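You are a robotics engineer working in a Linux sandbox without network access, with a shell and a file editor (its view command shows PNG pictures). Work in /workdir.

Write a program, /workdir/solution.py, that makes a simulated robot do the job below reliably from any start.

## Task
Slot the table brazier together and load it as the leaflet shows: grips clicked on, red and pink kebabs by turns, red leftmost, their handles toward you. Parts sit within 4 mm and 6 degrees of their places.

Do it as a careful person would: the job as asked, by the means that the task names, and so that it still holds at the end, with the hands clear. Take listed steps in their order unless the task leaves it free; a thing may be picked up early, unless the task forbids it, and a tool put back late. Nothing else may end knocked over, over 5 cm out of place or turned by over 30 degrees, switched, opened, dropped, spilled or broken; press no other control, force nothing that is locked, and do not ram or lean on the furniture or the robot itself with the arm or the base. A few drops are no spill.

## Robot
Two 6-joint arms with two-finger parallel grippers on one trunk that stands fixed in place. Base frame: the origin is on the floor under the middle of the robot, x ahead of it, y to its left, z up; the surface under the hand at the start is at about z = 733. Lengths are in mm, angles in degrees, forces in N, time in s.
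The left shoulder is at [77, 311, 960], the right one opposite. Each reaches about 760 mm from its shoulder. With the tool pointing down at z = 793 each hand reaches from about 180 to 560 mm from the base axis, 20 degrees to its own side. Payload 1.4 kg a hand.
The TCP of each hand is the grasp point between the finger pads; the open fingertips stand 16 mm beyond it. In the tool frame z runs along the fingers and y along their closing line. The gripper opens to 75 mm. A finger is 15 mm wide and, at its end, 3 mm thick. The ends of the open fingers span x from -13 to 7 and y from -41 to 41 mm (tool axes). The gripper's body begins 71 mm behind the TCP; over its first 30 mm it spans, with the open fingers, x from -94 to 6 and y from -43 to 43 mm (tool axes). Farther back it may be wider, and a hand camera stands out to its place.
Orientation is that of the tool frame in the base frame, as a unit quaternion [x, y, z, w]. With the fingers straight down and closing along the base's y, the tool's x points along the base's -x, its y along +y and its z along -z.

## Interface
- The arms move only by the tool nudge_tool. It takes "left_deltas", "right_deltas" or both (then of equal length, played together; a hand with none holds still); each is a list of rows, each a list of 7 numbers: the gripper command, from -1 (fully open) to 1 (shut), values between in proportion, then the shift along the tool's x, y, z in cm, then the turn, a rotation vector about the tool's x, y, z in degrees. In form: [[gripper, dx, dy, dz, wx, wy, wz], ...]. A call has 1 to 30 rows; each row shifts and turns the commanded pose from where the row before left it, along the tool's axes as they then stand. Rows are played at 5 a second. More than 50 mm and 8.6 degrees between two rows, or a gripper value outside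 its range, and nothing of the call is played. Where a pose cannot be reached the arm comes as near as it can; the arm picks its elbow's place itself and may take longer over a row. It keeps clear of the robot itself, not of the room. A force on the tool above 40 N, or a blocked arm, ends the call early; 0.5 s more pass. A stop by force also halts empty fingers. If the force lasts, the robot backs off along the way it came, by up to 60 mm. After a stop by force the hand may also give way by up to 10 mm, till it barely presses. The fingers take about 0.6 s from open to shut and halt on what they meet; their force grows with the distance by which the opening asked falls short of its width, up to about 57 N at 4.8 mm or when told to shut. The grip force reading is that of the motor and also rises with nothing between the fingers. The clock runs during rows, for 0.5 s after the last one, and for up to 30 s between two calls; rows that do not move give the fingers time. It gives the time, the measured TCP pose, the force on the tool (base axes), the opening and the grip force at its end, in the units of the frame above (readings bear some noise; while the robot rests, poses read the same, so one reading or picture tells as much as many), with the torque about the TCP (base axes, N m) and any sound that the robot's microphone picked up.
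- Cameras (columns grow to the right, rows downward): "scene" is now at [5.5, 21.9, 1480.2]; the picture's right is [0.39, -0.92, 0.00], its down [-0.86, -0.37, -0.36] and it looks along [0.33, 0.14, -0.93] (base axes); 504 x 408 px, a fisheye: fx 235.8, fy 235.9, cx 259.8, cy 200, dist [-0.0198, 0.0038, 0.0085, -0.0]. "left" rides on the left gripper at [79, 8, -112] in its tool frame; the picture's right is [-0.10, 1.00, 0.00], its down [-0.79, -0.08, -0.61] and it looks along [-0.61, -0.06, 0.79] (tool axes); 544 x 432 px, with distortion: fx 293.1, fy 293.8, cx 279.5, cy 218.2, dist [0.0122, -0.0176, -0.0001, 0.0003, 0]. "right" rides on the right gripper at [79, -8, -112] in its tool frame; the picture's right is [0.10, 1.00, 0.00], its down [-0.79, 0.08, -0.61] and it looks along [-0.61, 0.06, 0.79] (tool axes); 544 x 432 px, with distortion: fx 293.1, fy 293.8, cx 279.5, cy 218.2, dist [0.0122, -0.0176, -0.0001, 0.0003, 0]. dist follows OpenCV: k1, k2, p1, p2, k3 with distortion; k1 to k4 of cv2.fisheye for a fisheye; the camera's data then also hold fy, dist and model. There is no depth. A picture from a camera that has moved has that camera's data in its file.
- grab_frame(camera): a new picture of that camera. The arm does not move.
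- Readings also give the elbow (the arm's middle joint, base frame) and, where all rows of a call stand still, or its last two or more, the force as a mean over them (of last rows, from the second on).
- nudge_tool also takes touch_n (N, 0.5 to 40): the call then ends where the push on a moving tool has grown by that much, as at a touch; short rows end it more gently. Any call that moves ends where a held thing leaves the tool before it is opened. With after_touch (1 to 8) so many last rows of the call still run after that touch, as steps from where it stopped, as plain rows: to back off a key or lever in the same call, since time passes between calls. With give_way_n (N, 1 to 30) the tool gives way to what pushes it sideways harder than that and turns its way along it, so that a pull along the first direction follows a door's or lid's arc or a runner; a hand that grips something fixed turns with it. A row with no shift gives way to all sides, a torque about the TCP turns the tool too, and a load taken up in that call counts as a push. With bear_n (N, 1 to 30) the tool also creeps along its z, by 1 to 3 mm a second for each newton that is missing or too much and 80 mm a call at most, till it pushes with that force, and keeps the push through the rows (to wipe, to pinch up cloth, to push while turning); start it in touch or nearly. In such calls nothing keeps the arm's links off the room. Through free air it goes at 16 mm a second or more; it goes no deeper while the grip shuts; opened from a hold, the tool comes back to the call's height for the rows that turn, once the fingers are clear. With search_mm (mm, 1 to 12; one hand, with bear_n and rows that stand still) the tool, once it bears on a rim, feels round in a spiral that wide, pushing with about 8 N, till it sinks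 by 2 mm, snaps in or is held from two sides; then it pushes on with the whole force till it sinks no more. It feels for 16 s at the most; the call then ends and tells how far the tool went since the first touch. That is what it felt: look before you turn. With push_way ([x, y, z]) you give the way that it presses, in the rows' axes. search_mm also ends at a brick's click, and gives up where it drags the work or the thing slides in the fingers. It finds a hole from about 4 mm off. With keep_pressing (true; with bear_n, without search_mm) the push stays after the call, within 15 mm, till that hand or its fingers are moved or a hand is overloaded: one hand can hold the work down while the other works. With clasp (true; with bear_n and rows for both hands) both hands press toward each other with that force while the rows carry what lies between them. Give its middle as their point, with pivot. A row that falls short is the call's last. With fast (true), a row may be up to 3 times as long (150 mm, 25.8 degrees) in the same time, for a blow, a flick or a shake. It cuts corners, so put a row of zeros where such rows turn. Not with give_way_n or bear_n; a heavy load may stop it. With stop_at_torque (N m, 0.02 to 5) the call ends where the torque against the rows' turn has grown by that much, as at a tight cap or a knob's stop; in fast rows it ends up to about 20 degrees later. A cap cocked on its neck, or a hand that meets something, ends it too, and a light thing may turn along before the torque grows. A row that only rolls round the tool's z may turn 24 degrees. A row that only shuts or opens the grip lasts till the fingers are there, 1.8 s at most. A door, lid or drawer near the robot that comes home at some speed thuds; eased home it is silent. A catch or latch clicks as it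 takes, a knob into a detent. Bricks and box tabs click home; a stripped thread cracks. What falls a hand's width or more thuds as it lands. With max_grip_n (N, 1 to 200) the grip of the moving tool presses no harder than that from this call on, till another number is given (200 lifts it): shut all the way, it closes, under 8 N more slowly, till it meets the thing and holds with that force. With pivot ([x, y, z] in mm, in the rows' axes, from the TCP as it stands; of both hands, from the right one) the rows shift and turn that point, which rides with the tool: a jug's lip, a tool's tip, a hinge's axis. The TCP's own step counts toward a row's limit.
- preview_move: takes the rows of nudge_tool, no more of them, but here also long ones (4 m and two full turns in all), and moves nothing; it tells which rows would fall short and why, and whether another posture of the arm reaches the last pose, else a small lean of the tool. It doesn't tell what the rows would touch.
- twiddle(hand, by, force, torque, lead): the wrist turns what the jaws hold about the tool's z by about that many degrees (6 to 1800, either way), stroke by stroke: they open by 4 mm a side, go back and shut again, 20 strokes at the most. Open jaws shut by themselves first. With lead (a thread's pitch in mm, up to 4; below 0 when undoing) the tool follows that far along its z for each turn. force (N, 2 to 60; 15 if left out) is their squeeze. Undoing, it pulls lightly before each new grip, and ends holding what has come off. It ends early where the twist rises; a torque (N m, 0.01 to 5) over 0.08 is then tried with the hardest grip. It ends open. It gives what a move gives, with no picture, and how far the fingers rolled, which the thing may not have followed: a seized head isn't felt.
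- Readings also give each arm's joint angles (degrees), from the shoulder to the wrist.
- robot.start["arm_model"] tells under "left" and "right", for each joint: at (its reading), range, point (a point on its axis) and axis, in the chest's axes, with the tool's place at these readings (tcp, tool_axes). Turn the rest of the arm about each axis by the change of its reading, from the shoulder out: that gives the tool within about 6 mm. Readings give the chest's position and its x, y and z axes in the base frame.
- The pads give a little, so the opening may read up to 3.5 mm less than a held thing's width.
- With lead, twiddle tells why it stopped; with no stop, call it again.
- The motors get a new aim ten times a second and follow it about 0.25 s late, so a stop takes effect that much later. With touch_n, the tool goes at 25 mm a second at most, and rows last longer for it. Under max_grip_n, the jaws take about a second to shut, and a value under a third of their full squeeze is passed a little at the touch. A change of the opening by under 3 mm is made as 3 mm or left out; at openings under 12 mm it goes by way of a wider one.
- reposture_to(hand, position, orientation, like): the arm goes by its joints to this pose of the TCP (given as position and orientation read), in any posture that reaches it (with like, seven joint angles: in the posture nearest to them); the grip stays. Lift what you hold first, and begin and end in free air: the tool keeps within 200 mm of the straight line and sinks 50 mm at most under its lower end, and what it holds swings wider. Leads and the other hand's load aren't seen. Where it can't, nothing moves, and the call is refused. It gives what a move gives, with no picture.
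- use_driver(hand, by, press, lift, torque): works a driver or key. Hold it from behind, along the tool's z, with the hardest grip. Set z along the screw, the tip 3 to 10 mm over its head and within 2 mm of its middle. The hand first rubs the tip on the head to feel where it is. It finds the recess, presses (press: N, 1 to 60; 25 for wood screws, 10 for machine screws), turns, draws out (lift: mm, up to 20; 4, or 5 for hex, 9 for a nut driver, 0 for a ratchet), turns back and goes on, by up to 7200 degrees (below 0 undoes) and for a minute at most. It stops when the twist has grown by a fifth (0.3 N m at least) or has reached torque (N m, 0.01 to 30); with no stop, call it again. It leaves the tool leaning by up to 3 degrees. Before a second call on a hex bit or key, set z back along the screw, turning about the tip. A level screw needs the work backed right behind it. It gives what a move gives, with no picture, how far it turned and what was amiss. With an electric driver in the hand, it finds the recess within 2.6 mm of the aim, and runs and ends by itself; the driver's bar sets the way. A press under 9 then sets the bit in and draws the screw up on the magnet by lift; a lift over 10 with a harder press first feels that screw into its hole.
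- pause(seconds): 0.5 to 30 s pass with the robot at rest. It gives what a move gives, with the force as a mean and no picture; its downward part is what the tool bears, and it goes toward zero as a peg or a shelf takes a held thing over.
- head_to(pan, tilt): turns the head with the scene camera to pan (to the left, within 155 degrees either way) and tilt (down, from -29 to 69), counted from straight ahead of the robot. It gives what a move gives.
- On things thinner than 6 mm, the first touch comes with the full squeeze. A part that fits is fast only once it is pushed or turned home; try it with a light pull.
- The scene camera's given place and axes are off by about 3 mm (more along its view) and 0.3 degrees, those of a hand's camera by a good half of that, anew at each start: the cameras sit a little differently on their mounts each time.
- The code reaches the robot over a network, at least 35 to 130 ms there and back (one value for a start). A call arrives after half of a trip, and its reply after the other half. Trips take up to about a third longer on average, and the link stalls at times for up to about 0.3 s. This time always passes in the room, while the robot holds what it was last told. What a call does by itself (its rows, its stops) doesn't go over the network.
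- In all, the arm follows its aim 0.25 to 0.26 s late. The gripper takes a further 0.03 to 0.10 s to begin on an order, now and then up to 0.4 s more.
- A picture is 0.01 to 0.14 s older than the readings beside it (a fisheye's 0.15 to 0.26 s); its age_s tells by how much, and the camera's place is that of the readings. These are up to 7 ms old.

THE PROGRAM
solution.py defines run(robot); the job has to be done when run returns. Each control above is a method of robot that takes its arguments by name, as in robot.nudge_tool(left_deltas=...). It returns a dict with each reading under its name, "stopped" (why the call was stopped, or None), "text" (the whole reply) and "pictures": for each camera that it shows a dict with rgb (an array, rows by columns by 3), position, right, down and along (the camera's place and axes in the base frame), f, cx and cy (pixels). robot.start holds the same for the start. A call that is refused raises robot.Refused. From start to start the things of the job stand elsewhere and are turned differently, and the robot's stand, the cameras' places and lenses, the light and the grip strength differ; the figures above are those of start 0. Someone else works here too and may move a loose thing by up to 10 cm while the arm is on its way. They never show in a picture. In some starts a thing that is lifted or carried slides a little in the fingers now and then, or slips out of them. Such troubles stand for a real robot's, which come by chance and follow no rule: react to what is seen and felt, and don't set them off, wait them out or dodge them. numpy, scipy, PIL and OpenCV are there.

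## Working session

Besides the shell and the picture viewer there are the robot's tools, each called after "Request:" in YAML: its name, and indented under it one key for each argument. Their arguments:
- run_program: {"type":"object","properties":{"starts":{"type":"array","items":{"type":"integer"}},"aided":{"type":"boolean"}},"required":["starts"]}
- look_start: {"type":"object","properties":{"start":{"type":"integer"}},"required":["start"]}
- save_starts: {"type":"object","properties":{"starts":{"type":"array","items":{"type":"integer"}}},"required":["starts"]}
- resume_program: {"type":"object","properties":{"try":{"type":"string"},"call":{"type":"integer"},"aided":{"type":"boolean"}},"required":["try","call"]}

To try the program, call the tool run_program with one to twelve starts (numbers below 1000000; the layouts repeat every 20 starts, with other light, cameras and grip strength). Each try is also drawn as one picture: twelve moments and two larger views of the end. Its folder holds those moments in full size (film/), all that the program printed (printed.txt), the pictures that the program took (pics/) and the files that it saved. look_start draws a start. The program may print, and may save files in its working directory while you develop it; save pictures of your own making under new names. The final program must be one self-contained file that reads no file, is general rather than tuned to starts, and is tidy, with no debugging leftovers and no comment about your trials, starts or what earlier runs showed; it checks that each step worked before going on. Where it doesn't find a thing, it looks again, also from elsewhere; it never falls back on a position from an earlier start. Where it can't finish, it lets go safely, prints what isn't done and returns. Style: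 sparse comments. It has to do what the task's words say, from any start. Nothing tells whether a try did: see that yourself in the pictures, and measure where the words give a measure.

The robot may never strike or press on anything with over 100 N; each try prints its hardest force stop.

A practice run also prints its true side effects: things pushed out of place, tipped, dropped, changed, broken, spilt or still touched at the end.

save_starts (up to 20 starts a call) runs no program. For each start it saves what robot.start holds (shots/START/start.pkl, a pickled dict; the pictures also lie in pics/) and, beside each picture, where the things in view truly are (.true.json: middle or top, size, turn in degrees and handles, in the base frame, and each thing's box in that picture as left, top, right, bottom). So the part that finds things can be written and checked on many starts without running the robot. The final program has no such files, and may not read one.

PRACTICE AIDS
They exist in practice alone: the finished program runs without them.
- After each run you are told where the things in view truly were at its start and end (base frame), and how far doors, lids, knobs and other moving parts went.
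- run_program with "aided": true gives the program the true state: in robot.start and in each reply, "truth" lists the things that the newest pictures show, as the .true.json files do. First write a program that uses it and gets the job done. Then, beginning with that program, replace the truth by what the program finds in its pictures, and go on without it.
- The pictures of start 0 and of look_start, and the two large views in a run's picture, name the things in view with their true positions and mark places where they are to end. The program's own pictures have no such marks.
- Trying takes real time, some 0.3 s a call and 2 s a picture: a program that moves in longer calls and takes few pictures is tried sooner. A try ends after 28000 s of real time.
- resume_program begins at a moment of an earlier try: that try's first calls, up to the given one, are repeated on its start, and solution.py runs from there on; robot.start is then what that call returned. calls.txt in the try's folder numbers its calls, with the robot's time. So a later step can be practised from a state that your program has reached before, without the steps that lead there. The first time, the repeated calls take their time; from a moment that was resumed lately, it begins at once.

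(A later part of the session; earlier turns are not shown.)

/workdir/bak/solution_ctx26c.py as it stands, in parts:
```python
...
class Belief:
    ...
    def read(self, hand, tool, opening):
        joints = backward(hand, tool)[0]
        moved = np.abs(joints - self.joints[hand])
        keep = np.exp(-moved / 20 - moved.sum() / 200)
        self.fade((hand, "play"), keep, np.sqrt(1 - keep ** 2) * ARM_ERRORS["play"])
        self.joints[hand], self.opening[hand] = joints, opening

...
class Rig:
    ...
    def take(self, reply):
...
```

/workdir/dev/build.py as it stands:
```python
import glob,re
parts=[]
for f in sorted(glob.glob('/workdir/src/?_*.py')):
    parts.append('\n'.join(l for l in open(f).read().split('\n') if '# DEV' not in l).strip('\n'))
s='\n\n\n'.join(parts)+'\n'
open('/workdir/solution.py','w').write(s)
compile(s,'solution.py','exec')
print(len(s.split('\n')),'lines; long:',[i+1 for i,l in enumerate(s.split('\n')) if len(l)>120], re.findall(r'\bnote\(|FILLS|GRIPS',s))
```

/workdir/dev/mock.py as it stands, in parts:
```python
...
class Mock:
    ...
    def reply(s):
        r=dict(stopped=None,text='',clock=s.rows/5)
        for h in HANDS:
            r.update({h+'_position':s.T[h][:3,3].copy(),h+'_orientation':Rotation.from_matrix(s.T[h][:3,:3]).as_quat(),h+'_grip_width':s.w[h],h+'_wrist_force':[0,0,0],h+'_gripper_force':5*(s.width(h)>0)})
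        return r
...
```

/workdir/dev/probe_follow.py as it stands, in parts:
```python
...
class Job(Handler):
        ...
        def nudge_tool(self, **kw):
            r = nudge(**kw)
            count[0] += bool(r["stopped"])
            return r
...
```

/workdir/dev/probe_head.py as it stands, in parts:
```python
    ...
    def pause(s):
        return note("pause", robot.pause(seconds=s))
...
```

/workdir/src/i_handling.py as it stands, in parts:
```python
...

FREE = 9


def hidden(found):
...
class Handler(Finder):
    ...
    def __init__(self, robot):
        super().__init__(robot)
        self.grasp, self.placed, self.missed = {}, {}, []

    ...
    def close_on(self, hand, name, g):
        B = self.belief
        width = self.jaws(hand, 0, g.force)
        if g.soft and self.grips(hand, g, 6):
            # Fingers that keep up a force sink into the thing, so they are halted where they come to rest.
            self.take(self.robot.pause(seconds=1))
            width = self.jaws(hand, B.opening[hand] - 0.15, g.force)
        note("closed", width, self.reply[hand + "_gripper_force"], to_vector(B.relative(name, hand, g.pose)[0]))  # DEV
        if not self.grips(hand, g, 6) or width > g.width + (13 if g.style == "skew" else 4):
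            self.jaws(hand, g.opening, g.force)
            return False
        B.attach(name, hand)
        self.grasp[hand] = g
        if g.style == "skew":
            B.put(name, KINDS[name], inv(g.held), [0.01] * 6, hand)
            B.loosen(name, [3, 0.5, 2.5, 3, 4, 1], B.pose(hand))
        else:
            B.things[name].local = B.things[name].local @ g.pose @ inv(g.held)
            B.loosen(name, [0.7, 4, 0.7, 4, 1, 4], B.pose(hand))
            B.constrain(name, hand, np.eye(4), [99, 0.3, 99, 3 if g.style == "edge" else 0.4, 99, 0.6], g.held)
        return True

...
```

Request:
resume_program:
  try: "126_start509"
  call: 623

```text
start 509: the program ran to its end; ended at 1779 s after 606 calls; force stops 0; side effects: mangal minced broken; picture: runs/132_start509/film.png
truly, at the start (base frame, mm): brazier base middle [524.0, 94.0, 747.0], turned 172.0 degrees; brazier end plate middle [550.0, 380.0, 801.0], turned -90.0 degrees; notched side plate middle [440.0, 380.0, 776.0], turned -90.0 degrees; brazier end plate middle [701.0, 368.0, 744.0], turned -15.0 degrees; notched side plate middle [495.0, 380.0, 776.0], turned -90.0 degrees; coal grate middle [313.0, 384.0, 749.0], turned -87.0 degrees; charcoal briquette middle [302.0, 96.0, 749.0], turned -4.0 degrees; charcoal briquette middle [398.0, -73.0, 749.0], turned -175.0 degrees; lamb cube kebab middle [500.0, -198.0, 751.0], turned -88.0 degrees; minced kebab middle [503.0, -292.0, 751.0], turned -88.0 degrees; lamb cube kebab middle [501.0, -245.0, 751.0], turned -88.0 degrees; minced kebab middle [507.0, -433.0, 751.0], turned -88.0 degrees; lamb cube kebab middle [506.0, -386.0, 751.0], turned -88.0 degrees; minced kebab middle [504.0, -339.0, 751.0], turned -88.0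 degrees; wooden carrying grip middle [293.0, -184.0, 739.0], turned 33.0 degrees; wooden carrying grip middle [311.0, -321.0, 739.0], turned 110.0 degrees
truly, at the end (base frame, mm): brazier base middle [492.0, 49.0, 747.0], turned -81.0 degrees; brazier end plate middle [473.0, 170.0, 803.0], turned 9.0 degrees; notched side plate middle [427.0, 40.0, 808.0], turned 99.0 degrees; brazier end plate middle [510.0, -71.0, 803.0], turned 9.0 degrees; notched side plate middle [556.0, 60.0, 808.0], turned 99.0 degrees; coal grate middle [490.0, 51.0, 791.0], turned -81.0 degrees; charcoal briquette middle [503.0, -18.0, 795.0], turned 99.0 degrees; charcoal briquette middle [481.0, 117.0, 795.0], turned -81.0 degrees; lamb cube kebab middle [441.0, 138.0, 839.0], turned -81.0 degrees; minced kebab middle [503.0, -292.0, 751.0], turned -88.0 degrees; lamb cube kebab middle [454.0, 63.0, 839.0], turned -81.0 degrees; minced kebab middle [522.0, -432.0, 751.0], turned -87.0 degrees; lamb cube kebab middle [466.0, -12.0, 839.0], turned -81.0 degrees; minced kebab middle [505.0, -339.0, 751.0], turned -88.0 degrees; wooden carrying grip middle [473.0, 170.0, 863.0], turned -171.0 degrees; wooden carrying grip middle [510.0, -71.0, 863.0], turned 9.0 degrees
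300 0:23.8/4.7!(0.9)[ 1. -0. -0.] 19:23.8/5.3!(0.9)[ 1. -0.  0.] 23:24.8/2.4(1.3)[ 1. -0.  0.] 25:23.6/3.8!(0.9)[ 0.  0. -0.] 40:23.6/5.3(0.8)[ 2. -0. -0.] 48:24.8/2.2(0.8)[ 0. -0. -0.] 50:23.8/5.0!(1.5)[1. 0. 1.] 72:24.8/2.0(0.8)[0. 0. 0.] 75:24.8/2.2(0.8)[0. 0. 0.] 87:24.8/2.2(1.2)[1. 0. 0.] 93:23.4/5.5(0.8)[1. 1. 0.] 94:24.8/2.3(1.3)[1. 0. 0.] 100:23.6/4.7!(1.7)[1. 0. 0.] 120:25.0/2.3(0.8)[2. 0. 1.] 125:23.8/4.3!(0.9)[-0.  0. -1.] 129:25.0/2.4(0.8)[ 0.  0. -0.] 138:25.0/1.5(1.2)[ 1. -0.  0.] 150:23.6/4.9!(1.0)[ 1.  0. -0.] 165:24.8/2.3(0.8)[ 1. -0.  0.] 172:23.4/5.4!(1.4)[ 1. -0.  0.] 173:24.8/2.4(1.3)[ 1. -0.  0.] 175:23.6/4.6!(1.5)[ 1. -0.  0.] 200:24.8/2.5(0.8)[2. 0. 1.] 225:23.8/4.3!(0.9)[1. 0. 0.] 238:25.0/2.3(1.5)[1. 0. 1.] 242:24.8/2.3(1.3)[1. 0. 0.] 250:23.6/5.0!(0.9)[1. 0. 1.] 253:25.0/2.4(0.8)[1. 0. 0.] 258:25.0/2.4(1.3)[ 1. -0.  0.] 263:24.8/2.4(0.7)[1. 0. 1.] 266:24.8/2.3(0.7)[1. 0. 1.] 268:24.6/2.0!(1.0)[ 2. -0.  1.] 272:25.0/0.0!(1.5)[2. 0. 1.] 273:25.0/0.1(0.8)[1. 0. 0.] 
DAMAGE c=23.2 [ 1.4 -0.3  0.8]
 274:21.2/2.0!(1.4)[2. 0. 1.] 275:20.0/3.3!(0.9)[ 1. -0.  1.] 276:21.4/0.0(1.3)[0. 0. 0.] 277:21.4/0.0(1.3)[ 1. -0.  1.] 
DAMAGE c=18.7 [ 1.3 -0.1  0.9]
 279:16.2/5.3!(1.0)[ 0. -0.  0.] 284:16.0/5.9!(1.0)[0. 0. 0.] 286:16.0/5.7!(1.0)[1. 0. 0.] 290:16.0/6.2!(1.0)[1. 0. 0.] 292:16.6/0.2!(1.2)[-0.  0. -0.] 293:16.6/0.7(1.3)[0. 0. 0.] 294:16.6/0.4(1.3)[-0. -0.  0.] 295:16.6/0.2(0.8)[-0. -0.  0.] 
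DAMAGE c=16.7 [-0.2 -0.3  0.2]
 297:14.8/2.2(1.2)[ 0. -0.  1.] [ 0.5 -0.2  0.6]
[13.2 16.6 23.8 24.8 25. ] [0.  2.2 4.3 5.1 6.2]
```

```bash
cd /workdir && cp bak/solution_ctx26c.py solution.py; for r in 127 128 129 130; do echo "== $r"; grep -n "MODES =\|N, SEED" runs/${r}_*/solution.py; cut -c1-1900 runs/${r}_*/printed.txt | head -8; done; sed -n 219,298p src/f_motion.py
```

```text
== 127
start 32.0/0.0(0.0) [499.5, -433.2, 754.2] [-4.5, 1.6, 1.7] 
0 25.4/2.6(1.3) [500.4, -433.7, 754.5] [-0.1, -0.4, 0.7] 
pause 20.2/15.4(1.5) [500.4, -433.9, 754.5] [-2.6, 0.0, 2.3] 
20.05 20.0/7.8(1.5) [500.5, -433.9, 754.4] [-0.5, 1.0, 1.6] 
pause 20.6/2.9(1.6) [500.5, -433.9, 754.4] [-0.6, 0.4, 1.4] 
== 128
40 32.0:25.2/1.7 30.4:23.6/4.8 30.4:23.6/5.0 30.4:23.6/4.7 32.6:25.8/1.5 32.8:26.0/1.3 32.0:23.4/6.0 32.2:25.6/1.9 31.6:25.0/3.0 33.0:24.6/3.0 32.8:26.0/1.8 30.0:26.2/1.4>>23.2/5.7 32.2:25.6/1.9 30.6:24.4/3.5 32.4:25.6/1.9 30.8:25.2/2.3 32.0:23.4/5.0 31.2:24.8/2.3 30.8:23.8/4.0 30.8:25.2/2.2 30.4:23.6/5.1 30.4:26.8/3.1>>21.2/17.1 32.0:23.4/2.2 32.4:23.8/2.4 31.8:23.2/2.0 31.2:24.6/2.4>>23.6/0.3 33.4:23.8/2.6 33.0:24.4/2.2 32.4:25.8/1.4(1.4) 31.8:25.2/2.7 32.2:25.6/2.6 31.6:25.2/2.1 30.0:24.4/2.0 32.4:24.0/2.6 32.0:25.2/1.9 31.2:24.6/2.3 31.6:20.6/16.6(1.7)>>17.8/15.0 32.6:20.0/2.1(1.6) 33.0:20.4/1.7(1.6) 30.6:21.8/2.1
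== 129
2:LIMIT, N, SEED = 2.5, 120, 1
3:MODES = [("quick", 5, 0.05), ("wide", 14, 0)]
50 q25.2/1.2(1.2)>>25.2/2.2(1.6) w25.6/1.6(1.7) q25.2/2.0(1.0) w24.0/3.9(1.6) q24.8/2.7(1.2) w25.2/2.7(1.8) q25.6/2.4(1.2) w25.0/2.6(1.8) q23.2/5.0(1.3) w24.4/3.9(1.6) q25.6/2.3(1.1)>>25.6/1.7(1.6) w25.2/2.2(1.8) q27.4/2.8(1.1) w26.0/2.7(1.7) q25.4/1.7(1.2) w25.0/2.4(1.8) q24.8/2.3(1.2) w25.2/1.9(1.7) q24.8/2.7(1.2) w24.6/2.7(1.8)>>24.6/2.9(1.2) q25.2/2.7(1.2) w24.8/2.9(1.7) q21.2/11.6(2.0)>>21.2/0.0(1.2) w17.6/2.6(2.3) q18.0/2.7(1.3) w18.4/2.5(1.8) q17.8/2.3(1.2) w17.6/2.1(1.7) q18.0/3.1(1.2) w19.4/2.8(1.8) q19.0/2.3(1.1) w18.4/2.7(1.7) q17.2/3.0(1.4) w17.0/3.3(1.8) q18.4/2.2(1.1) w17.2/4.0(2.0) q17.6/1.8(1.2) w18.0/3.2(1.8) q19.4/1.7(1.1) w17.8/2.1(1.7) q19.4/1.7(1.0) w17.2/3.0(2.0) q18.4/2.1(1.1) w18.0/3.0(1.8) q19.2/2.1(1.2) w18.6/2.4(1.7) q19.2/1.8(1.2) w17.6/2.6(2.0) q15.6/6.4(1.8)>>15.2/0.0(1.3) w13.6/2.5(2.1)
== 130
2:LIMIT, N, SEED = 2.5, 220, 2
3:MODES = [("wide", 14, 0)]
20 w24.6/2.0(1.8) w23.4/7.9(1.6) w25.4/2.1(1.9) w25.2/2.0(1.5) w25.4/2.1(1.8) w24.6/3.0(2.8)>>24.8/0.0(1.3) w18.4/6.6(2.0) w19.8/2.8(2.0) w18.2/6.9(2.3) w21.0/2.1(2.1) w20.4/2.0(1.8) w20.6/2.0(1.8) w20.2/2.0(1.8) w20.6/2.0(1.7) w19.6/3.4(1.6) w21.0/1.7(1.8) w18.2/17.1(2.3) w17.6/8.3(2.3)>>17.6/0.1(1.2) w14.0/1.5(2.2)>>13.6/0.1(0.9) w12.4/3.3(1.9)
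        commands[1:] = np.clip(commands[1:], *LIMITS)
        self.aim[hand], self.drag[hand], self.command[hand] = joints[-1], drags[-1], commands[-1]
        stopped = self.play(hand, commands, **options)
        if not contact and not stopped:
            miss = 0.75 * (self.aim[hand] - self.belief.joints[hand])
            self.aim[hand] = self.aim[hand] - miss
            if self.belief.held(hand):
                self.trim[hand] = self.trim[hand] + miss
            else:
                self.command[hand] = self.command[hand] - miss
        return stopped

    def relax(self, hand):
        """Ends all pushing and bearing, so that the hand stays put when it lets go."""
        self.aim[hand], self.trim[hand], self.drag[hand] = self.belief.joints[hand], np.zeros(6), np.zeros(6)
        self.play(hand, np.linspace(self.command[hand], self.aim[hand], 4))
        self.command[hand] = self.aim[hand]

    def lag(self, hand):
        """How far the tool stands from where it was sent."""
        return self.tool[hand][:3, 3] - forward(hand, self.aim[hand])[:3, 3]

    def settle(self, hand, T, within=1.2, tries=3):
        """Takes out what the soft joints leave between the tool and T."""
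        for _ in range(tries):
            A = self.belief.pose(hand)
            if max(norm((A - T)[:3, 3] * (1, 1, 0.5)), 2 * gap(A, T)[1]) < within:
                break
            if self.follow(hand, [self.belief.solve(hand, T)[0]], 60):
                raise Setback("the hand met something")

    def travel(self, hand, goal, margin=22.0):
        """Free move around everything, to motor angles."""
        if norm(goal - self.belief.joints[hand]) < 0.3:
            return
        path = plan_path(self.belief, hand, goal, margin)
        if path is None:
            raise Setback("no way there")
        if self.follow(hand, path, 150 if self.belief.held(hand) else 220):
            raise Setback("the move was stopped")
        if gap(self.tool[hand], forward(hand, goal))[0] > 20:
            raise Setback("the arm fell short")

    def go(self, hand, T, margin=22.0):
        goal, spare = self.belief.solve(hand, T)
        if spare < 0:
            raise Setback("out of reach")
        self.travel(hand, goal, margin)

    def parking(self, hand):
        """Motor angles out of the way; farther from the shoulder if what the hand holds needs the room."""
        room = clearance(self.belief, hand, self.belief.true_tool(hand, PARKED[hand]), ignore=[OTHER[hand]])
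        return PARKED[hand][np.argmax(np.minimum(room, 30)) if self.belief.held(hand) else 0]

    def park(self, hand):
        """Takes the hand out of the way. The other one goes first if it hems this one in."""
        goal = self.parking(hand)
        if norm(goal - self.belief.joints[hand]) > 4:
            if plan_path(self.belief, hand, goal) is None:
                self.travel(OTHER[hand], self.parking(OTHER[hand]))
            self.travel(hand, goal)

    def glide(self, hand, T, speed=80.0, within=None, **options):
        """Straight move. Returns why it was stopped, or None."""
        A = self.belief.true_tool(hand, self.aim[hand])
        step = to_vector(inv(A) @ T)
        shares = np.linspace(0, 1, int(norm(step[:3]) / 15 + norm(step[3:]) / 6) + 2)[1:]
        path, spare = self.belief.solve(hand, A @ from_vector(shares[:, None] * step))
        if spare.min() < -1.5:
            raise Setback("out of reach")
        stopped = self.follow(hand, path, speed, **options)
        if within and not stopped:
            self.settle(hand, T, within)
        return stopped

    def jaws(self, hand, opening, force=200):
        self.asked[hand] = float(np.clip(opening, 0, 75))
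        self.play(hand, np.zeros((2, 6)), max_grip_n=force)
        return self.belief.opening[hand]
```

```bash
cd /workdir && for r in 112 113 114 115 116 117 118 119 120 121 122 123 124 125; do d=$(ls -d runs/${r}_* | head -1); for p in dev/probe_*.py; do cmp -s $p $d/solution.py && echo -n "$p "; done; echo "== $d"; grep -q "200" $d/solution.py && (cut -c1-1300 $d/printed.txt | head -6); done; cat dev/probe_pos.py
```

```text
== runs/112_start502
== runs/113_start502
== runs/114_start502
1.5:57.0/0 2.5:39.7/0 3.6:24.0/0
1.3:57.1/0 2.3:42.1/0 3.4:27.1/0
0.8:64.9/0 1.9:48.0/0 2.9:33.0/0
0.8:64.6/0 1.9:49.6/0 2.9:31.5/0
0.8:64.5/0 1.9:49.5/0 2.9:31.5/0
1.3:57.0/0 2.4:42.0/0 3.5:26.9/0
dev/probe_step.py == runs/115_start502
== runs/116_start502
== runs/117_start502
dev/probe_phase.py == runs/118_start502
== runs/119_start502
== runs/120_start502
28.6 27.7/0.3(0.8) [437.9, -342.2, 755.6] [0.2, -1.1, 3.2] 
24.3 24.2/3.4!(0.9) [438.5, -342.7, 755.9] [0.5, -0.1, 0.9] stopped in row 1 (right hand): the held thing left the tool; the commanded pose is now the measured one
pause 24.2/3.3(1.7) [438.5, -342.7, 755.9] [-0.2, 0.2, 0.6] 
== runs/121_start502
28.6 27.7/0.3(0.8) [437.9, -342.2, 755.6] [0.2, -1.1, 3.2] 
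24.3 24.2/3.2!(0.9) [438.6, -342.5, 756.1] [-3.0, 0.0, 0.9] stopped in row 1 (right hand): the held thing left the tool; the commanded pose is now the measured one
pause 24.2/4.1(1.7) [438.6, -342.3, 756.2] [0.5, -0.4, -0.1] 
== runs/122_start502
== runs/123_start502
== runs/124_start502
dev/probe_pos.py == runs/125_start502
65 25.0/2.3 23.8/4.3! 23.2/5.7! 24.8/2.5! 23.1/5.8! 24.5/2.9 24.9/2.8 23.6/4.1! 23.1/5.5 24.6/3.2! 24.9/2.6 23.6/4.4! 25.0/2.5 23.5/5.1 24.9/2.5 23.6/4.5 25.0/1.6 23.6/4.3 25.0/2.6 23.6/4.9 25.0/2.1 23.4/4.9! 24.8/2.8 23.4/4.5! 24.8/2.2 23.4/5.3! 24.8/2.3 23.5/4.6! 24.9/2.1 23.4/5.3 24.8/2.8 23.3/4.7 24.8/2.5 23.3/5.2! 24.8/2.9 23.1/5.3 24.6/2.7! 24.9/2.0 23.8/4.5 23.4/5.1! 24.8/2.2 23.2/5.7 24.8/2.9 23.1/5.9! 24.6/2.1 24.9/2.6 23.6/4.4! 25.0/2.4 23.5/5.0 24.9/2.7 23.5/4.9! 24.9/2.8 23.3/4.8! 24.8/2.6 23.3/5.2 24.8/3.1 23.1/5.7 24.6/3.0! 25.0/2.3 23.6/4.6 24.2/0.1! 24.2/0.0 24.2/0.0 24.2/0.1 24.2/0.0
import numpy as np
ASK, LIMIT, N = 24.5, 200, 150
def run(robot):
    def jaws(w, f):
        r = robot.nudge_tool(right_deltas=[[1 - w / 37.5, 0, 0, 0, 0, 0, 0]], max_grip_n=f)
        r["dt"], t[0] = r["clock"] - t[0], r["clock"]
        return r
    t, out, bad = [robot.start["clock"]], [], 0
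    rng = np.random.default_rng(0)
    for k in range(N):
        jaws(32 + rng.uniform(-1, 1), LIMIT)
        r = jaws(ASK, LIMIT)
        out.append("%.1f/%.1f%s%s" % (r["right_grip_width"], r["right_gripper_force"], "!" * bool(r["stopped"]), "(%.1f)" % r["dt"] * (r["dt"] > 1.25)))
        bad = bad + 1 if r["right_gripper_force"] < 0.5 else 0
        if bad > 4: break
    print(len(out), *out)
    jaws(32, LIMIT)
```

```bash
cd /workdir && cat > dev/probe_hold.py <<'E'
import numpy as np
from scipy.spatial.transform import Rotation
N = 30
def run(robot):
    def jaws(w, f=None, d=(0, 0, 0), n=1):
        return robot.nudge_tool(right_deltas=[[1 - w / 37.5, *map(float, d), 0, 0, 0]] * n, **({"max_grip_n": f} if f else {}))
    def say(r): return "%.1f/%.1f%s" % (r["right_grip_width"], r["right_gripper_force"], "!" * bool(r["stopped"]))
    p0 = np.array(robot.start["right_position"])
    R = Rotation.from_quat(robot.start["right_orientation"]).as_matrix()
    r = robot.start
    for k in range(N):
        back = np.clip(R.T @ (p0 - r["right_position"]) * 0.06, -0.3, 0.3) + (-0.1, 0, 0)
        if k: jaws(32, 200, back)
        r = jaws(24.6, 200, (0.1, 0, 0))
        out, w = [("same", "halt", "halt35")[k % 3], say(r)], 24.6
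        if k % 3:
            w = r["right_grip_width"] - 0.15
            out.append(say(jaws(w, (200, 3.5)[k % 3 - 1])))
        for d in (-0.05, 0.05):
            r = jaws(w, None, (0, 0, d), 10)
            out.append(say(r))
        print(*out, np.round(r["right_position"] - p0))
    jaws(32, 200)
E
cp dev/probe_hold.py solution.py
```

```text
(no output)
```

Request:
resume_program:
  try: "126_start509"
  call: 623

```text
start 509: the program ran to its end; ended at 1394 s after 140 calls; force stops 0; side effects: mangal minced broken; picture: runs/133_start509/film.png
truly, at the start (base frame, mm): brazier base middle [524.0, 94.0, 747.0], turned 172.0 degrees; brazier end plate middle [550.0, 380.0, 801.0], turned -90.0 degrees; notched side plate middle [440.0, 380.0, 776.0], turned -90.0 degrees; brazier end plate middle [701.0, 368.0, 744.0], turned -15.0 degrees; notched side plate middle [495.0, 380.0, 776.0], turned -90.0 degrees; coal grate middle [313.0, 384.0, 749.0], turned -87.0 degrees; charcoal briquette middle [302.0, 96.0, 749.0], turned -4.0 degrees; charcoal briquette middle [398.0, -73.0, 749.0], turned -175.0 degrees; lamb cube kebab middle [500.0, -198.0, 751.0], turned -88.0 degrees; minced kebab middle [503.0, -292.0, 751.0], turned -88.0 degrees; lamb cube kebab middle [501.0, -245.0, 751.0], turned -88.0 degrees; minced kebab middle [507.0, -433.0, 751.0], turned -88.0 degrees; lamb cube kebab middle [506.0, -386.0, 751.0], turned -88.0 degrees; minced kebab middle [504.0, -339.0, 751.0], turned -88.0 degrees; wooden carrying grip middle [293.0, -184.0, 739.0], turned 33.0 degrees; wooden carrying grip middle [311.0, -321.0, 739.0], turned 110.0 degrees
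truly, at the end (base frame, mm): brazier base middle [492.0, 49.0, 747.0], turned -81.0 degrees; brazier end plate middle [473.0, 170.0, 803.0], turned 9.0 degrees; notched side plate middle [427.0, 40.0, 808.0], turned 99.0 degrees; brazier end plate middle [510.0, -71.0, 803.0], turned 9.0 degrees; notched side plate middle [556.0, 60.0, 808.0], turned 99.0 degrees; coal grate middle [490.0, 51.0, 791.0], turned -81.0 degrees; charcoal briquette middle [503.0, -18.0, 795.0], turned 99.0 degrees; charcoal briquette middle [481.0, 117.0, 795.0], turned -81.0 degrees; lamb cube kebab middle [441.0, 138.0, 839.0], turned -81.0 degrees; minced kebab middle [503.0, -292.0, 751.0], turned -88.0 degrees; lamb cube kebab middle [454.0, 63.0, 839.0], turned -81.0 degrees; minced kebab middle [493.0, -433.0, 751.0], turned -88.0 degrees; lamb cube kebab middle [466.0, -12.0, 839.0], turned -81.0 degrees; minced kebab middle [504.0, -339.0, 751.0], turned -88.0 degrees; wooden carrying grip middle [473.0, 170.0, 863.0], turned -171.0 degrees; wooden carrying grip middle [510.0, -71.0, 863.0], turned 9.0 degrees
same 23.8/4.7! 23.8/4.0 23.8/4.2 [-1. -0. -0.]
halt 23.8/3.8! 23.8/4.0 23.8/3.9 23.8/3.4 [0. 0. 1.]
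halt35 23.8/4.3! 23.8/3.6 23.8/4.8 23.8/4.3 [0. 1. 2.]
same 24.4/3.2! 24.4/3.4 24.4/3.3 [0. 1. 2.]
halt 24.8/2.5 24.8/2.9 24.8/2.3 24.8/2.2 [ 0. -1.  1.]
halt35 23.6/4.5! 23.6/4.3 23.6/4.5! 23.6/5.0 [ 5. -1.  0.]
same 23.6/4.9! 23.6/4.8 23.6/4.9 [ 1. -0. -1.]
halt 23.8/4.1! 23.8/3.9 23.8/4.5 23.8/4.4 [-1. -0. -1.]
halt35 23.8/4.4! 23.6/4.5 23.6/4.4 23.6/4.5 [ 2. -1.  2.]
same 23.6/4.6! 23.6/4.9 23.6/4.8 [ 2. -0.  1.]
halt 23.8/4.4! 23.8/4.6 23.8/4.9 23.8/4.5 [-0.  1.  1.]
halt35 24.0/3.9! 24.0/4.0 24.0/3.9 24.0/3.8 [ 3. -0.  2.]
same 23.8/3.7! 23.8/4.1 23.8/4.0 [ 1. -1.  2.]
halt 23.8/4.1! 23.8/4.5 23.8/4.4 23.8/4.1 [1. 1. 2.]
halt35 24.4/3.1! 24.4/3.7 24.4/3.2 24.4/3.4 [ 2. -0.  2.]
same 24.8/2.4 24.8/2.9 24.8/2.4 [0. 0. 1.]
halt 23.8/3.7! 24.0/4.2 23.8/3.4 23.8/3.4 [2. 0. 1.]
halt35 23.8/4.2! 23.8/3.9 23.8/4.4 23.8/4.6 [ 1. -0.  1.]
same 23.6/5.0! 23.6/4.7 23.6/4.6 [1. 1. 2.]
halt 24.4/3.7! 24.4/3.5 24.2/3.2 24.2/3.1 [ 1. -0.  2.]
halt35 24.8/2.9! 24.8/2.5! 24.8/2.6 24.6/2.3 [1. 0. 2.]
same 23.6/4.8! 23.6/4.6 23.6/4.8 [1. 0. 2.]
halt 23.6/5.6 23.6/4.3 23.6/5.2 23.6/4.5 [1. 1. 1.]
halt35 23.6/4.7! 23.6/4.5 23.6/4.6 23.6/4.9 [-1.  0. -1.]
same 24.4/3.3! 24.4/3.6 24.4/3.4 [1. 1. 1.]
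halt 24.8/2.6 24.8/2.9 24.8/2.8 24.8/2.5 [1. 0. 1.]
halt35 23.6/4.8! 23.6/4.3 23.6/4.4 23.6/3.9 [0. 1. 1.]
same 23.6/5.1! 23.6/4.5 23.6/4.5 [ 1. -1.  2.]
halt 24.8/0.1! 24.8/0.1 24.8/0.0 24.8/0.0 [-1.  0.  1.]
halt35 24.8/0.0 24.8/0.1 24.8/0.2 24.8/0.0 [-1.  1. -0.]
```

```bash
cd /workdir && cat > dev/probe_light.py <<'E'
import numpy as np
from PIL import Image
from scipy.spatial.transform import Rotation
def run(robot):
    p0 = np.array(robot.start["right_position"])
    R = Rotation.from_quat(robot.start["right_orientation"]).as_matrix()
    def rows(w, steps, **k):
        return robot.nudge_tool(right_deltas=[[1 - w / 37.5, *map(float, R.T @ np.array(d) / 10), 0, 0, 0] for d in steps], **k)
    def say(r): return "%.1f/%.1f%s" % (r["right_grip_width"], r["right_gripper_force"], "!" * bool(r["stopped"]))
    r, pics, Z = robot.start, [], (0, 0, 0)
    for w in (25.0, 25.3):
        out = []
        for k in range(25):
            rows(32, [np.clip((p0 - r["right_position"]) * 0.5, -2, 2) * bool(r.get("stopped"))], max_grip_n=200)
            r = rows(w, [Z]); out.append(say(r))
        print(w, *out)
    for w in (25.0, 25.3, 25.6, 25.9, 26.2):
        rows(32, [Z], max_grip_n=200)
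        out = [w, say(rows(w, [Z]))]
        out.append(say(rows(w, [(0, 0, 10)] * 5 + [Z])))
        out.append(say(rows(w, [(0, 0, 15), (0, 0, 30), (0, 0, 12), Z, (0, 15, 0), (0, 30, 0), Z, (0, -30, 0), (0, -15, 0), (0, 0, -15), (0, 0, -30), (0, 0, -12)] + [Z] * 18)))
        robot.pause(seconds=20)
        pics.append(robot.grab_frame(camera="right")["pictures"]["right"]["rgb"])
        r = rows(w, [(0, 0, -10)] * 4 + [Z])
        for _ in range(3):
            r = rows(w, [(p0 - r["right_position"]) * 0.45] * 2 + [Z])
        print(*out, say(r), np.round(r["right_position"] - p0))
    Image.fromarray(np.vstack([np.hstack(pics[:3]), np.hstack(pics[3:] + pics[-1:])])).save("light.png")
    rows(32, [Z])
E
cp dev/probe_light.py solution.py
```

```text
(no output)
```

Request:
resume_program:
  try: "126_start509"
  call: 623

```text
start 509: the program ran to its end; ended at 1431 s after 151 calls; force stops 0; side effects: mangal minced broken; picture: runs/134_start509/film.png
truly, at the start (base frame, mm): brazier base middle [524.0, 94.0, 747.0], turned 172.0 degrees; brazier end plate middle [550.0, 380.0, 801.0], turned -90.0 degrees; notched side plate middle [440.0, 380.0, 776.0], turned -90.0 degrees; brazier end plate middle [701.0, 368.0, 744.0], turned -15.0 degrees; notched side plate middle [495.0, 380.0, 776.0], turned -90.0 degrees; coal grate middle [313.0, 384.0, 749.0], turned -87.0 degrees; charcoal briquette middle [302.0, 96.0, 749.0], turned -4.0 degrees; charcoal briquette middle [398.0, -73.0, 749.0], turned -175.0 degrees; lamb cube kebab middle [500.0, -198.0, 751.0], turned -88.0 degrees; minced kebab middle [503.0, -292.0, 751.0], turned -88.0 degrees; lamb cube kebab middle [501.0, -245.0, 751.0], turned -88.0 degrees; minced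 kebab middle [507.0, -433.0, 751.0], turned -88.0 degrees; lamb cube kebab middle [506.0, -386.0, 751.0], turned -88.0 degrees; minced kebab middle [504.0, -339.0, 751.0], turned -88.0 degrees; wooden carrying grip middle [293.0, -184.0, 739.0], turned 33.0 degrees; wooden carrying grip middle [311.0, -321.0, 739.0], turned 110.0 degrees
truly, at the end (base frame, mm): brazier base middle [492.0, 49.0, 747.0], turned -81.0 degrees; brazier end plate middle [473.0, 170.0, 803.0], turned 9.0 degrees; notched side plate middle [427.0, 40.0, 808.0], turned 99.0 degrees; brazier end plate middle [510.0, -71.0, 803.0], turned 9.0 degrees; notched side plate middle [556.0, 60.0, 808.0], turned 99.0 degrees; coal grate middle [490.0, 51.0, 791.0], turned -81.0 degrees; charcoal briquette middle [503.0, -18.0, 795.0], turned 99.0 degrees; charcoal briquette middle [481.0, 117.0, 795.0], turned -81.0 degrees; lamb cube kebab middle [441.0, 138.0, 839.0], turned -81.0 degrees; minced kebab middle [503.0, -292.0, 751.0], turned -88.0 degrees; lamb cube kebab middle [454.0, 63.0, 839.0], turned -81.0 degrees; minced kebab middle [508.0, -433.0, 751.0], turned -88.0 degrees; lamb cube kebab middle [466.0, -12.0, 839.0], turned -81.0 degrees; minced kebab middle [504.0, -339.0, 751.0], turned -88.0 degrees; wooden carrying grip middle [473.0, 170.0, 863.0], turned -171.0 degrees; wooden carrying grip middle [510.0, -71.0, 863.0], turned 9.0 degrees
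25.0 24.6/2.9 25.2/2.4! 24.6/2.8! 25.0/2.0! 24.4/2.7! 25.0/2.9! 23.8/3.8! 25.2/1.9 24.2/3.5 23.8/3.9 24.6/3.1! 25.0/2.4! 25.2/0.0 25.2/0.1 25.2/0.0 25.2/0.1 25.2/0.0 25.2/0.1 25.2/0.0 25.2/0.0 25.2/0.1 25.2/0.2 25.2/0.1 25.2/0.0 25.2/0.1
25.3 25.2/0.0 25.2/0.0 25.2/0.1 25.2/0.2 25.2/0.0 25.2/0.0 25.2/0.0 25.2/0.1 25.2/0.0 25.2/0.0 25.2/0.0 25.2/0.1 25.2/0.1 25.2/0.1 25.2/0.0 25.2/0.0 25.2/0.0 25.2/0.1 25.2/0.0 25.2/0.1 25.2/0.1 25.2/0.0 25.2/0.1 25.2/0.1 25.2/0.0
25.0 25.2/0.0 25.2/0.1 25.2/0.1 25.2/0.0 [ 0. -1. -1.]
25.3 25.2/0.0 25.2/0.1 25.2/0.1 25.2/0.1 [0. 0. 0.]
25.6 25.2/0.0 25.2/0.0 25.2/0.1 25.2/0.0 [-1. -0. -0.]
25.9 26.2/0.1 26.2/0.1 26.2/0.0 26.2/0.1 [ 0.  0. -0.]
26.2 26.2/0.0 26.2/0.1 26.2/0.0 26.2/0.1 [ 1. -0. -1.]
```

```bash
cd /workdir && cp bak/solution_ctx26c.py solution.py && tail -75 src/j_job.py && grep -n "def take" -A22 src/f_motion.py | head -40; cat runs/111_start502/printed.txt | head -20; cat runs/112_start502/printed.txt | head
```

```text
        B, name, shots = self.belief, getattr(setback, "name", None), []
        self.back_off()
        dropped = sorted(set(self.fallen) - set(self.placed))
        self.search()
        for other in dropped:
            self.find_fallen(other)
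        if name not in B.things:
            return
        if KINDS[name] == "grip":
            self.inspected.discard(name)
        parent = B.things[name].parent
        if parent in HANDS:
            self.find_in_hand(name, self.picture(parent))
            return self.confirm(name, "scene", parent)
        for _ in range(2):
            if self.glance(carry(B.pose(name), B.shape(name).corners), shots, (250, 350)):
                found = track(B, self.view, name, ([10, 10, 6, 6, 6, 8], shift(*centre(B, name))))
                if shows(found) and found.quality > 0.65:
                    return
        if name != "base":
            self.give_up_on(name)
            self.find_fallen(name)
        elif not self.placed:
            self.forget(name)

    def set_down(self, hand, name):
        """Leaves the held thing on a free spot, or else on whatever lies right below it."""
        B, spots = self.belief, self.free_spots(hand, name)[:3]
        spots.insert(0 if "plate" in name else 3, self.origin[name])
        for T in spots:
            with contextlib.suppress(*TROUBLES):
                if B.held(hand):
                    self.lower(hand, name, T)
        if B.held(hand):
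            drops = shift(z=-np.arange(0, 400, 2.0))
            points = carry(drops @ B.pose(name), B.shape(name).skin)
            room = np.minimum(distance_to(B, set(B.things) - {name}, points, 5), points[..., 2] - TABLE).min(1)
            self.glide(hand, drops[np.argmax(room < 1)] @ B.pose(hand), 40, contact=True)
            self.let_go(hand, name)
            self.glide(hand, shift(z=60) @ B.pose(hand))

    def retire(self):
        """Sets down whatever is still held and takes the hands away."""
        for hand in HANDS:
            with contextlib.suppress(*TROUBLES):
                self.back_off()
            for name in self.belief.held(hand):
                with contextlib.suppress(*TROUBLES):
                    self.set_down(hand, name)
            with contextlib.suppress(*TROUBLES):
                self.park(hand)

    def work(self):
        setback, furthest, moves = None, 0, 0
        while self.setbacks <= GIVE_UP and moves < 45:
            try:
                if setback:
                    self.recover(setback)
                setback = None
                if self.step():
                    break
            except TROUBLES as trouble:
                note(__import__("traceback").format_exc())  # DEV
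                print(f"setback: {trouble}")
                setback, self.setbacks = trouble, self.setbacks + 1
            moves += 1
            if len(self.placed) > furthest:
                furthest, self.setbacks, moves = len(self.placed), 0, 0
        self.retire()
        left = [name for name, kind in KINDS.items() if kind in PARTS and not self.sits(name)]
        print("not done: " + ", ".join(left) if left else "the brazier is assembled and loaded")


def run(robot):
    Job(robot).work()
149:    def take(self, reply):
150-        self.reply = reply
151-        self.heard += str(reply.get("heard") or "")
152-        for hand in HANDS:
153-            T = shift(*reply[hand + "_position"])
154-            T[:3, :3] = Rotation.from_quat(reply[hand + "_orientation"]).as_matrix()
155-            self.tool[hand] = T
156-            self.belief.read(hand, T, reply[hand + "_grip_width"])
157-        return reply
158-
159-    def mount(self, camera, picture):
160-        C = frame(picture["right"], picture["down"], picture["along"], picture["position"])
161-        C[:3, :3] = Rotation.from_matrix(C[:3, :3]).as_matrix()
162-        if camera in HANDS:
163-            C = inv(self.tool[camera]) @ C
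164-            if norm(C[:3, 3] - CAMERA_PLACE[camera]) < 4:
165-                C[:3, 3] = CAMERA_PLACE[camera]
166-        self.belief.mounts[camera], self.lens[camera] = C, View(camera, picture)
167-
168-    def picture(self, camera):
169-        picture = self.robot.grab_frame(camera=camera)["pictures"][camera]
170-        if camera not in HANDS:
171-            self.mount(camera, picture)
--
193:    def take_over(self, hand):
194-        """Goes on from where the robot itself has left the hand."""
195-        self.aim[hand], self.trim[hand] = self.belief.joints[hand], np.zeros(6)
196-        self.command[hand] = self.aim[hand] + self.lead(hand, self.aim[hand]) + self.drag[hand]
197-
198-    def lead(self, hand, joints):
199-        """What the command needs beyond the motor angles to bear the load."""
200-        return self.trim[hand] - JOINT_GIVE * self.belief.torques(hand, joints, links=False)
201-
202-    def follow(self, hand, path, speed=220.0, contact=False, **options):
203-        """Moves through motor angles, leading each joint by its friction. In contact the lag is kept."""
204-        knots = [self.aim[hand]] + list(path)
205-        dense = np.vstack([np.linspace(a, b, 30)[k > 0:] for k, (a, b) in enumerate(zip(knots, knots[1:]))])
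206-        tools = forward(hand, dense)
207-        far, angle = gap(tools[:-1], tools[1:])
208-        rows = np.r_[0, np.cumsum(np.maximum(far / (speed / 5), angle / min(7.0, speed / 15)) + 1e-6)]
setback: lost sight of grip1
setback: missed pink_kebab2
setback: missed pink_kebab2
setback: missed pink_kebab2
setback: missed pink_kebab2
setback: missed pink_kebab2
setback: missed pink_kebab2
setback: missed pink_kebab2
setback: missed pink_kebab2
not done: pink_kebab2
start 809.4 w 31.6 f 0.0 pos [437.7, -342.0, 755.8] F [-2.4, -0.8, 2.6] None None
shut 811.1 w 23.4 f 17.4 pos [438.4, -342.2, 755.9] F [-3.0, 0.3, 1.7] None None
pause 812.8 w 19.1 f 3.7 pos [438.7, -342.2, 756.1] F [0.5, -0.8, 0.2] None None
halt 814.5 w 20.7 f 2.9 pos [438.7, -342.2, 756.1] F [1.3, 0.1, -0.6] None None
clock: 814.5
left_position: [140.6, 417.7, 1001.8]
left_orientation: [-0.465, 0.883, 0.026, 0.056]
left_wrist_force: [-0.9, -0.2, -1.4]
left_mean force: [-0.44, 0.32, -1.84]
left_torque: [0.0, -0.02, -0.02]
```

```bash
cd /workdir && python3 - <<'E'
import re
p='src/i_handling.py'; s=open(p).read()
s=s.replace("FREE = 9\n","FREE = 9\nDENTING_FORCE = 8\n",1)
s=s.replace("self.grasp, self.placed, self.missed = {}, {}, []","self.grasp, self.placed, self.missed, self.dented = {}, {}, [], set()",1)
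old="""            self.take(self.robot.pause(seconds=1))
            width = self.jaws(hand, B.opening[hand] - 0.15, g.force)
"""
new="""            replies = [self.reply, self.take(self.robot.pause(seconds=1))]
            width = self.jaws(hand, B.opening[hand] - 0.15, g.force)
            if width < g.width - 2 or max(reply[hand + "_gripper_force"] for reply in replies) > DENTING_FORCE:
                self.dented.add(name)
"""
assert old in s
s=s.replace(old,new,1); open(p,'w').write(s)
p='src/j_job.py'; s=open(p).read()
old="""        print("not done: " + ", ".join(left) if left else "the brazier is assembled and loaded")
"""
new=old+"""        if self.dented:
            print("squeezed too hard and likely spoilt: " + ", ".join(sorted(self.dented)))
"""
assert old in s
open(p,'w').write(s.replace(old,new,1))
E
python3 dev/build.py && diff bak/solution_ctx26c.py solution.py; cp solution.py bak/solution_ctx28.py; cat dev/measure.py | head -30; ls runs | grep -E "start(51[6-9]|52[0-9]|53[0-9])"
```

```text
3029 lines; long: [] []
2081a2082
> DENTING_FORCE = 8
2102c2103
<         self.grasp, self.placed, self.missed = {}, {}, []
---
>         self.grasp, self.placed, self.missed, self.dented = {}, {}, [], set()
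2170c2171
<             self.take(self.robot.pause(seconds=1))
---
>             replies = [self.reply, self.take(self.robot.pause(seconds=1))]
2171a2173,2174
>             if width < g.width - 2 or max(reply[hand + "_gripper_force"] for reply in replies) > DENTING_FORCE:
>                 self.dented.add(name)
3019a3023,3024
>         if self.dented:
>             print("squeezed too hard and likely spoilt: " + ", ".join(sorted(self.dented)))
import sys, numpy as np
# rows: base, end, side, end, side, grate, briq, briq, red, pink, red, pink, red, pink, grip, grip
KINDS="base end side end side grate briq briq red pink red pink red pink grip grip".split()
def check(label, text):
    v=np.array(text.replace(';',' ').split(),float).reshape(16,4)
    b=v[0]; yaw=((b[3]+90)%180)  # turn of the long axis away from +y
    yaw=yaw-180 if yaw>90 else yaw
    # refine the turn from the two end plates
    e=v[1,:2]-v[3,:2]; e=e*np.sign(e[1]); L=e/np.linalg.norm(e); F=np.array([L[1],-L[0]])
    places=dict(end=[(0,122,803.3),(0,-122,803.3)],side=[(65,0,808.3),(-65,0,808.3)],grate=[(0,0,791)],briq=[(0,68,795),(0,-68,795)],
      red=[(-35,y,839) for y in (95,19,-57)],pink=[(-35,y,839) for y in (57,-19,-95)],grip=[(0,122,863),(0,-122,863)])
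    worst=(0,'');wa=0; used=set()
    for k,r in zip(KINDS[1:],v[1:]):
        p=np.array([(r[:2]-b[:2])@F,(r[:2]-b[:2])@L,r[2]])
        d=[np.linalg.norm(p-q) for q in places[k]]; i=int(np.argmin(d)); assert (k,i) not in used; used.add((k,i))
        worst=max(worst,(d[i],k))
        ref={'end':90,'grip':90}.get(k,0)
        a=abs((r[3]-b[3]-ref+90)%180-90); wa=max(wa,a)
        if k in('red','pink'): assert abs(r[3]+90)<30
    print(label,'worst %.1f mm (%s), %.0f deg'%(*worst,wa))
if __name__=='__main__':
  for line in sys.stdin:
    if line.strip():
        a,t=line.split(':'); check(a,t)
```

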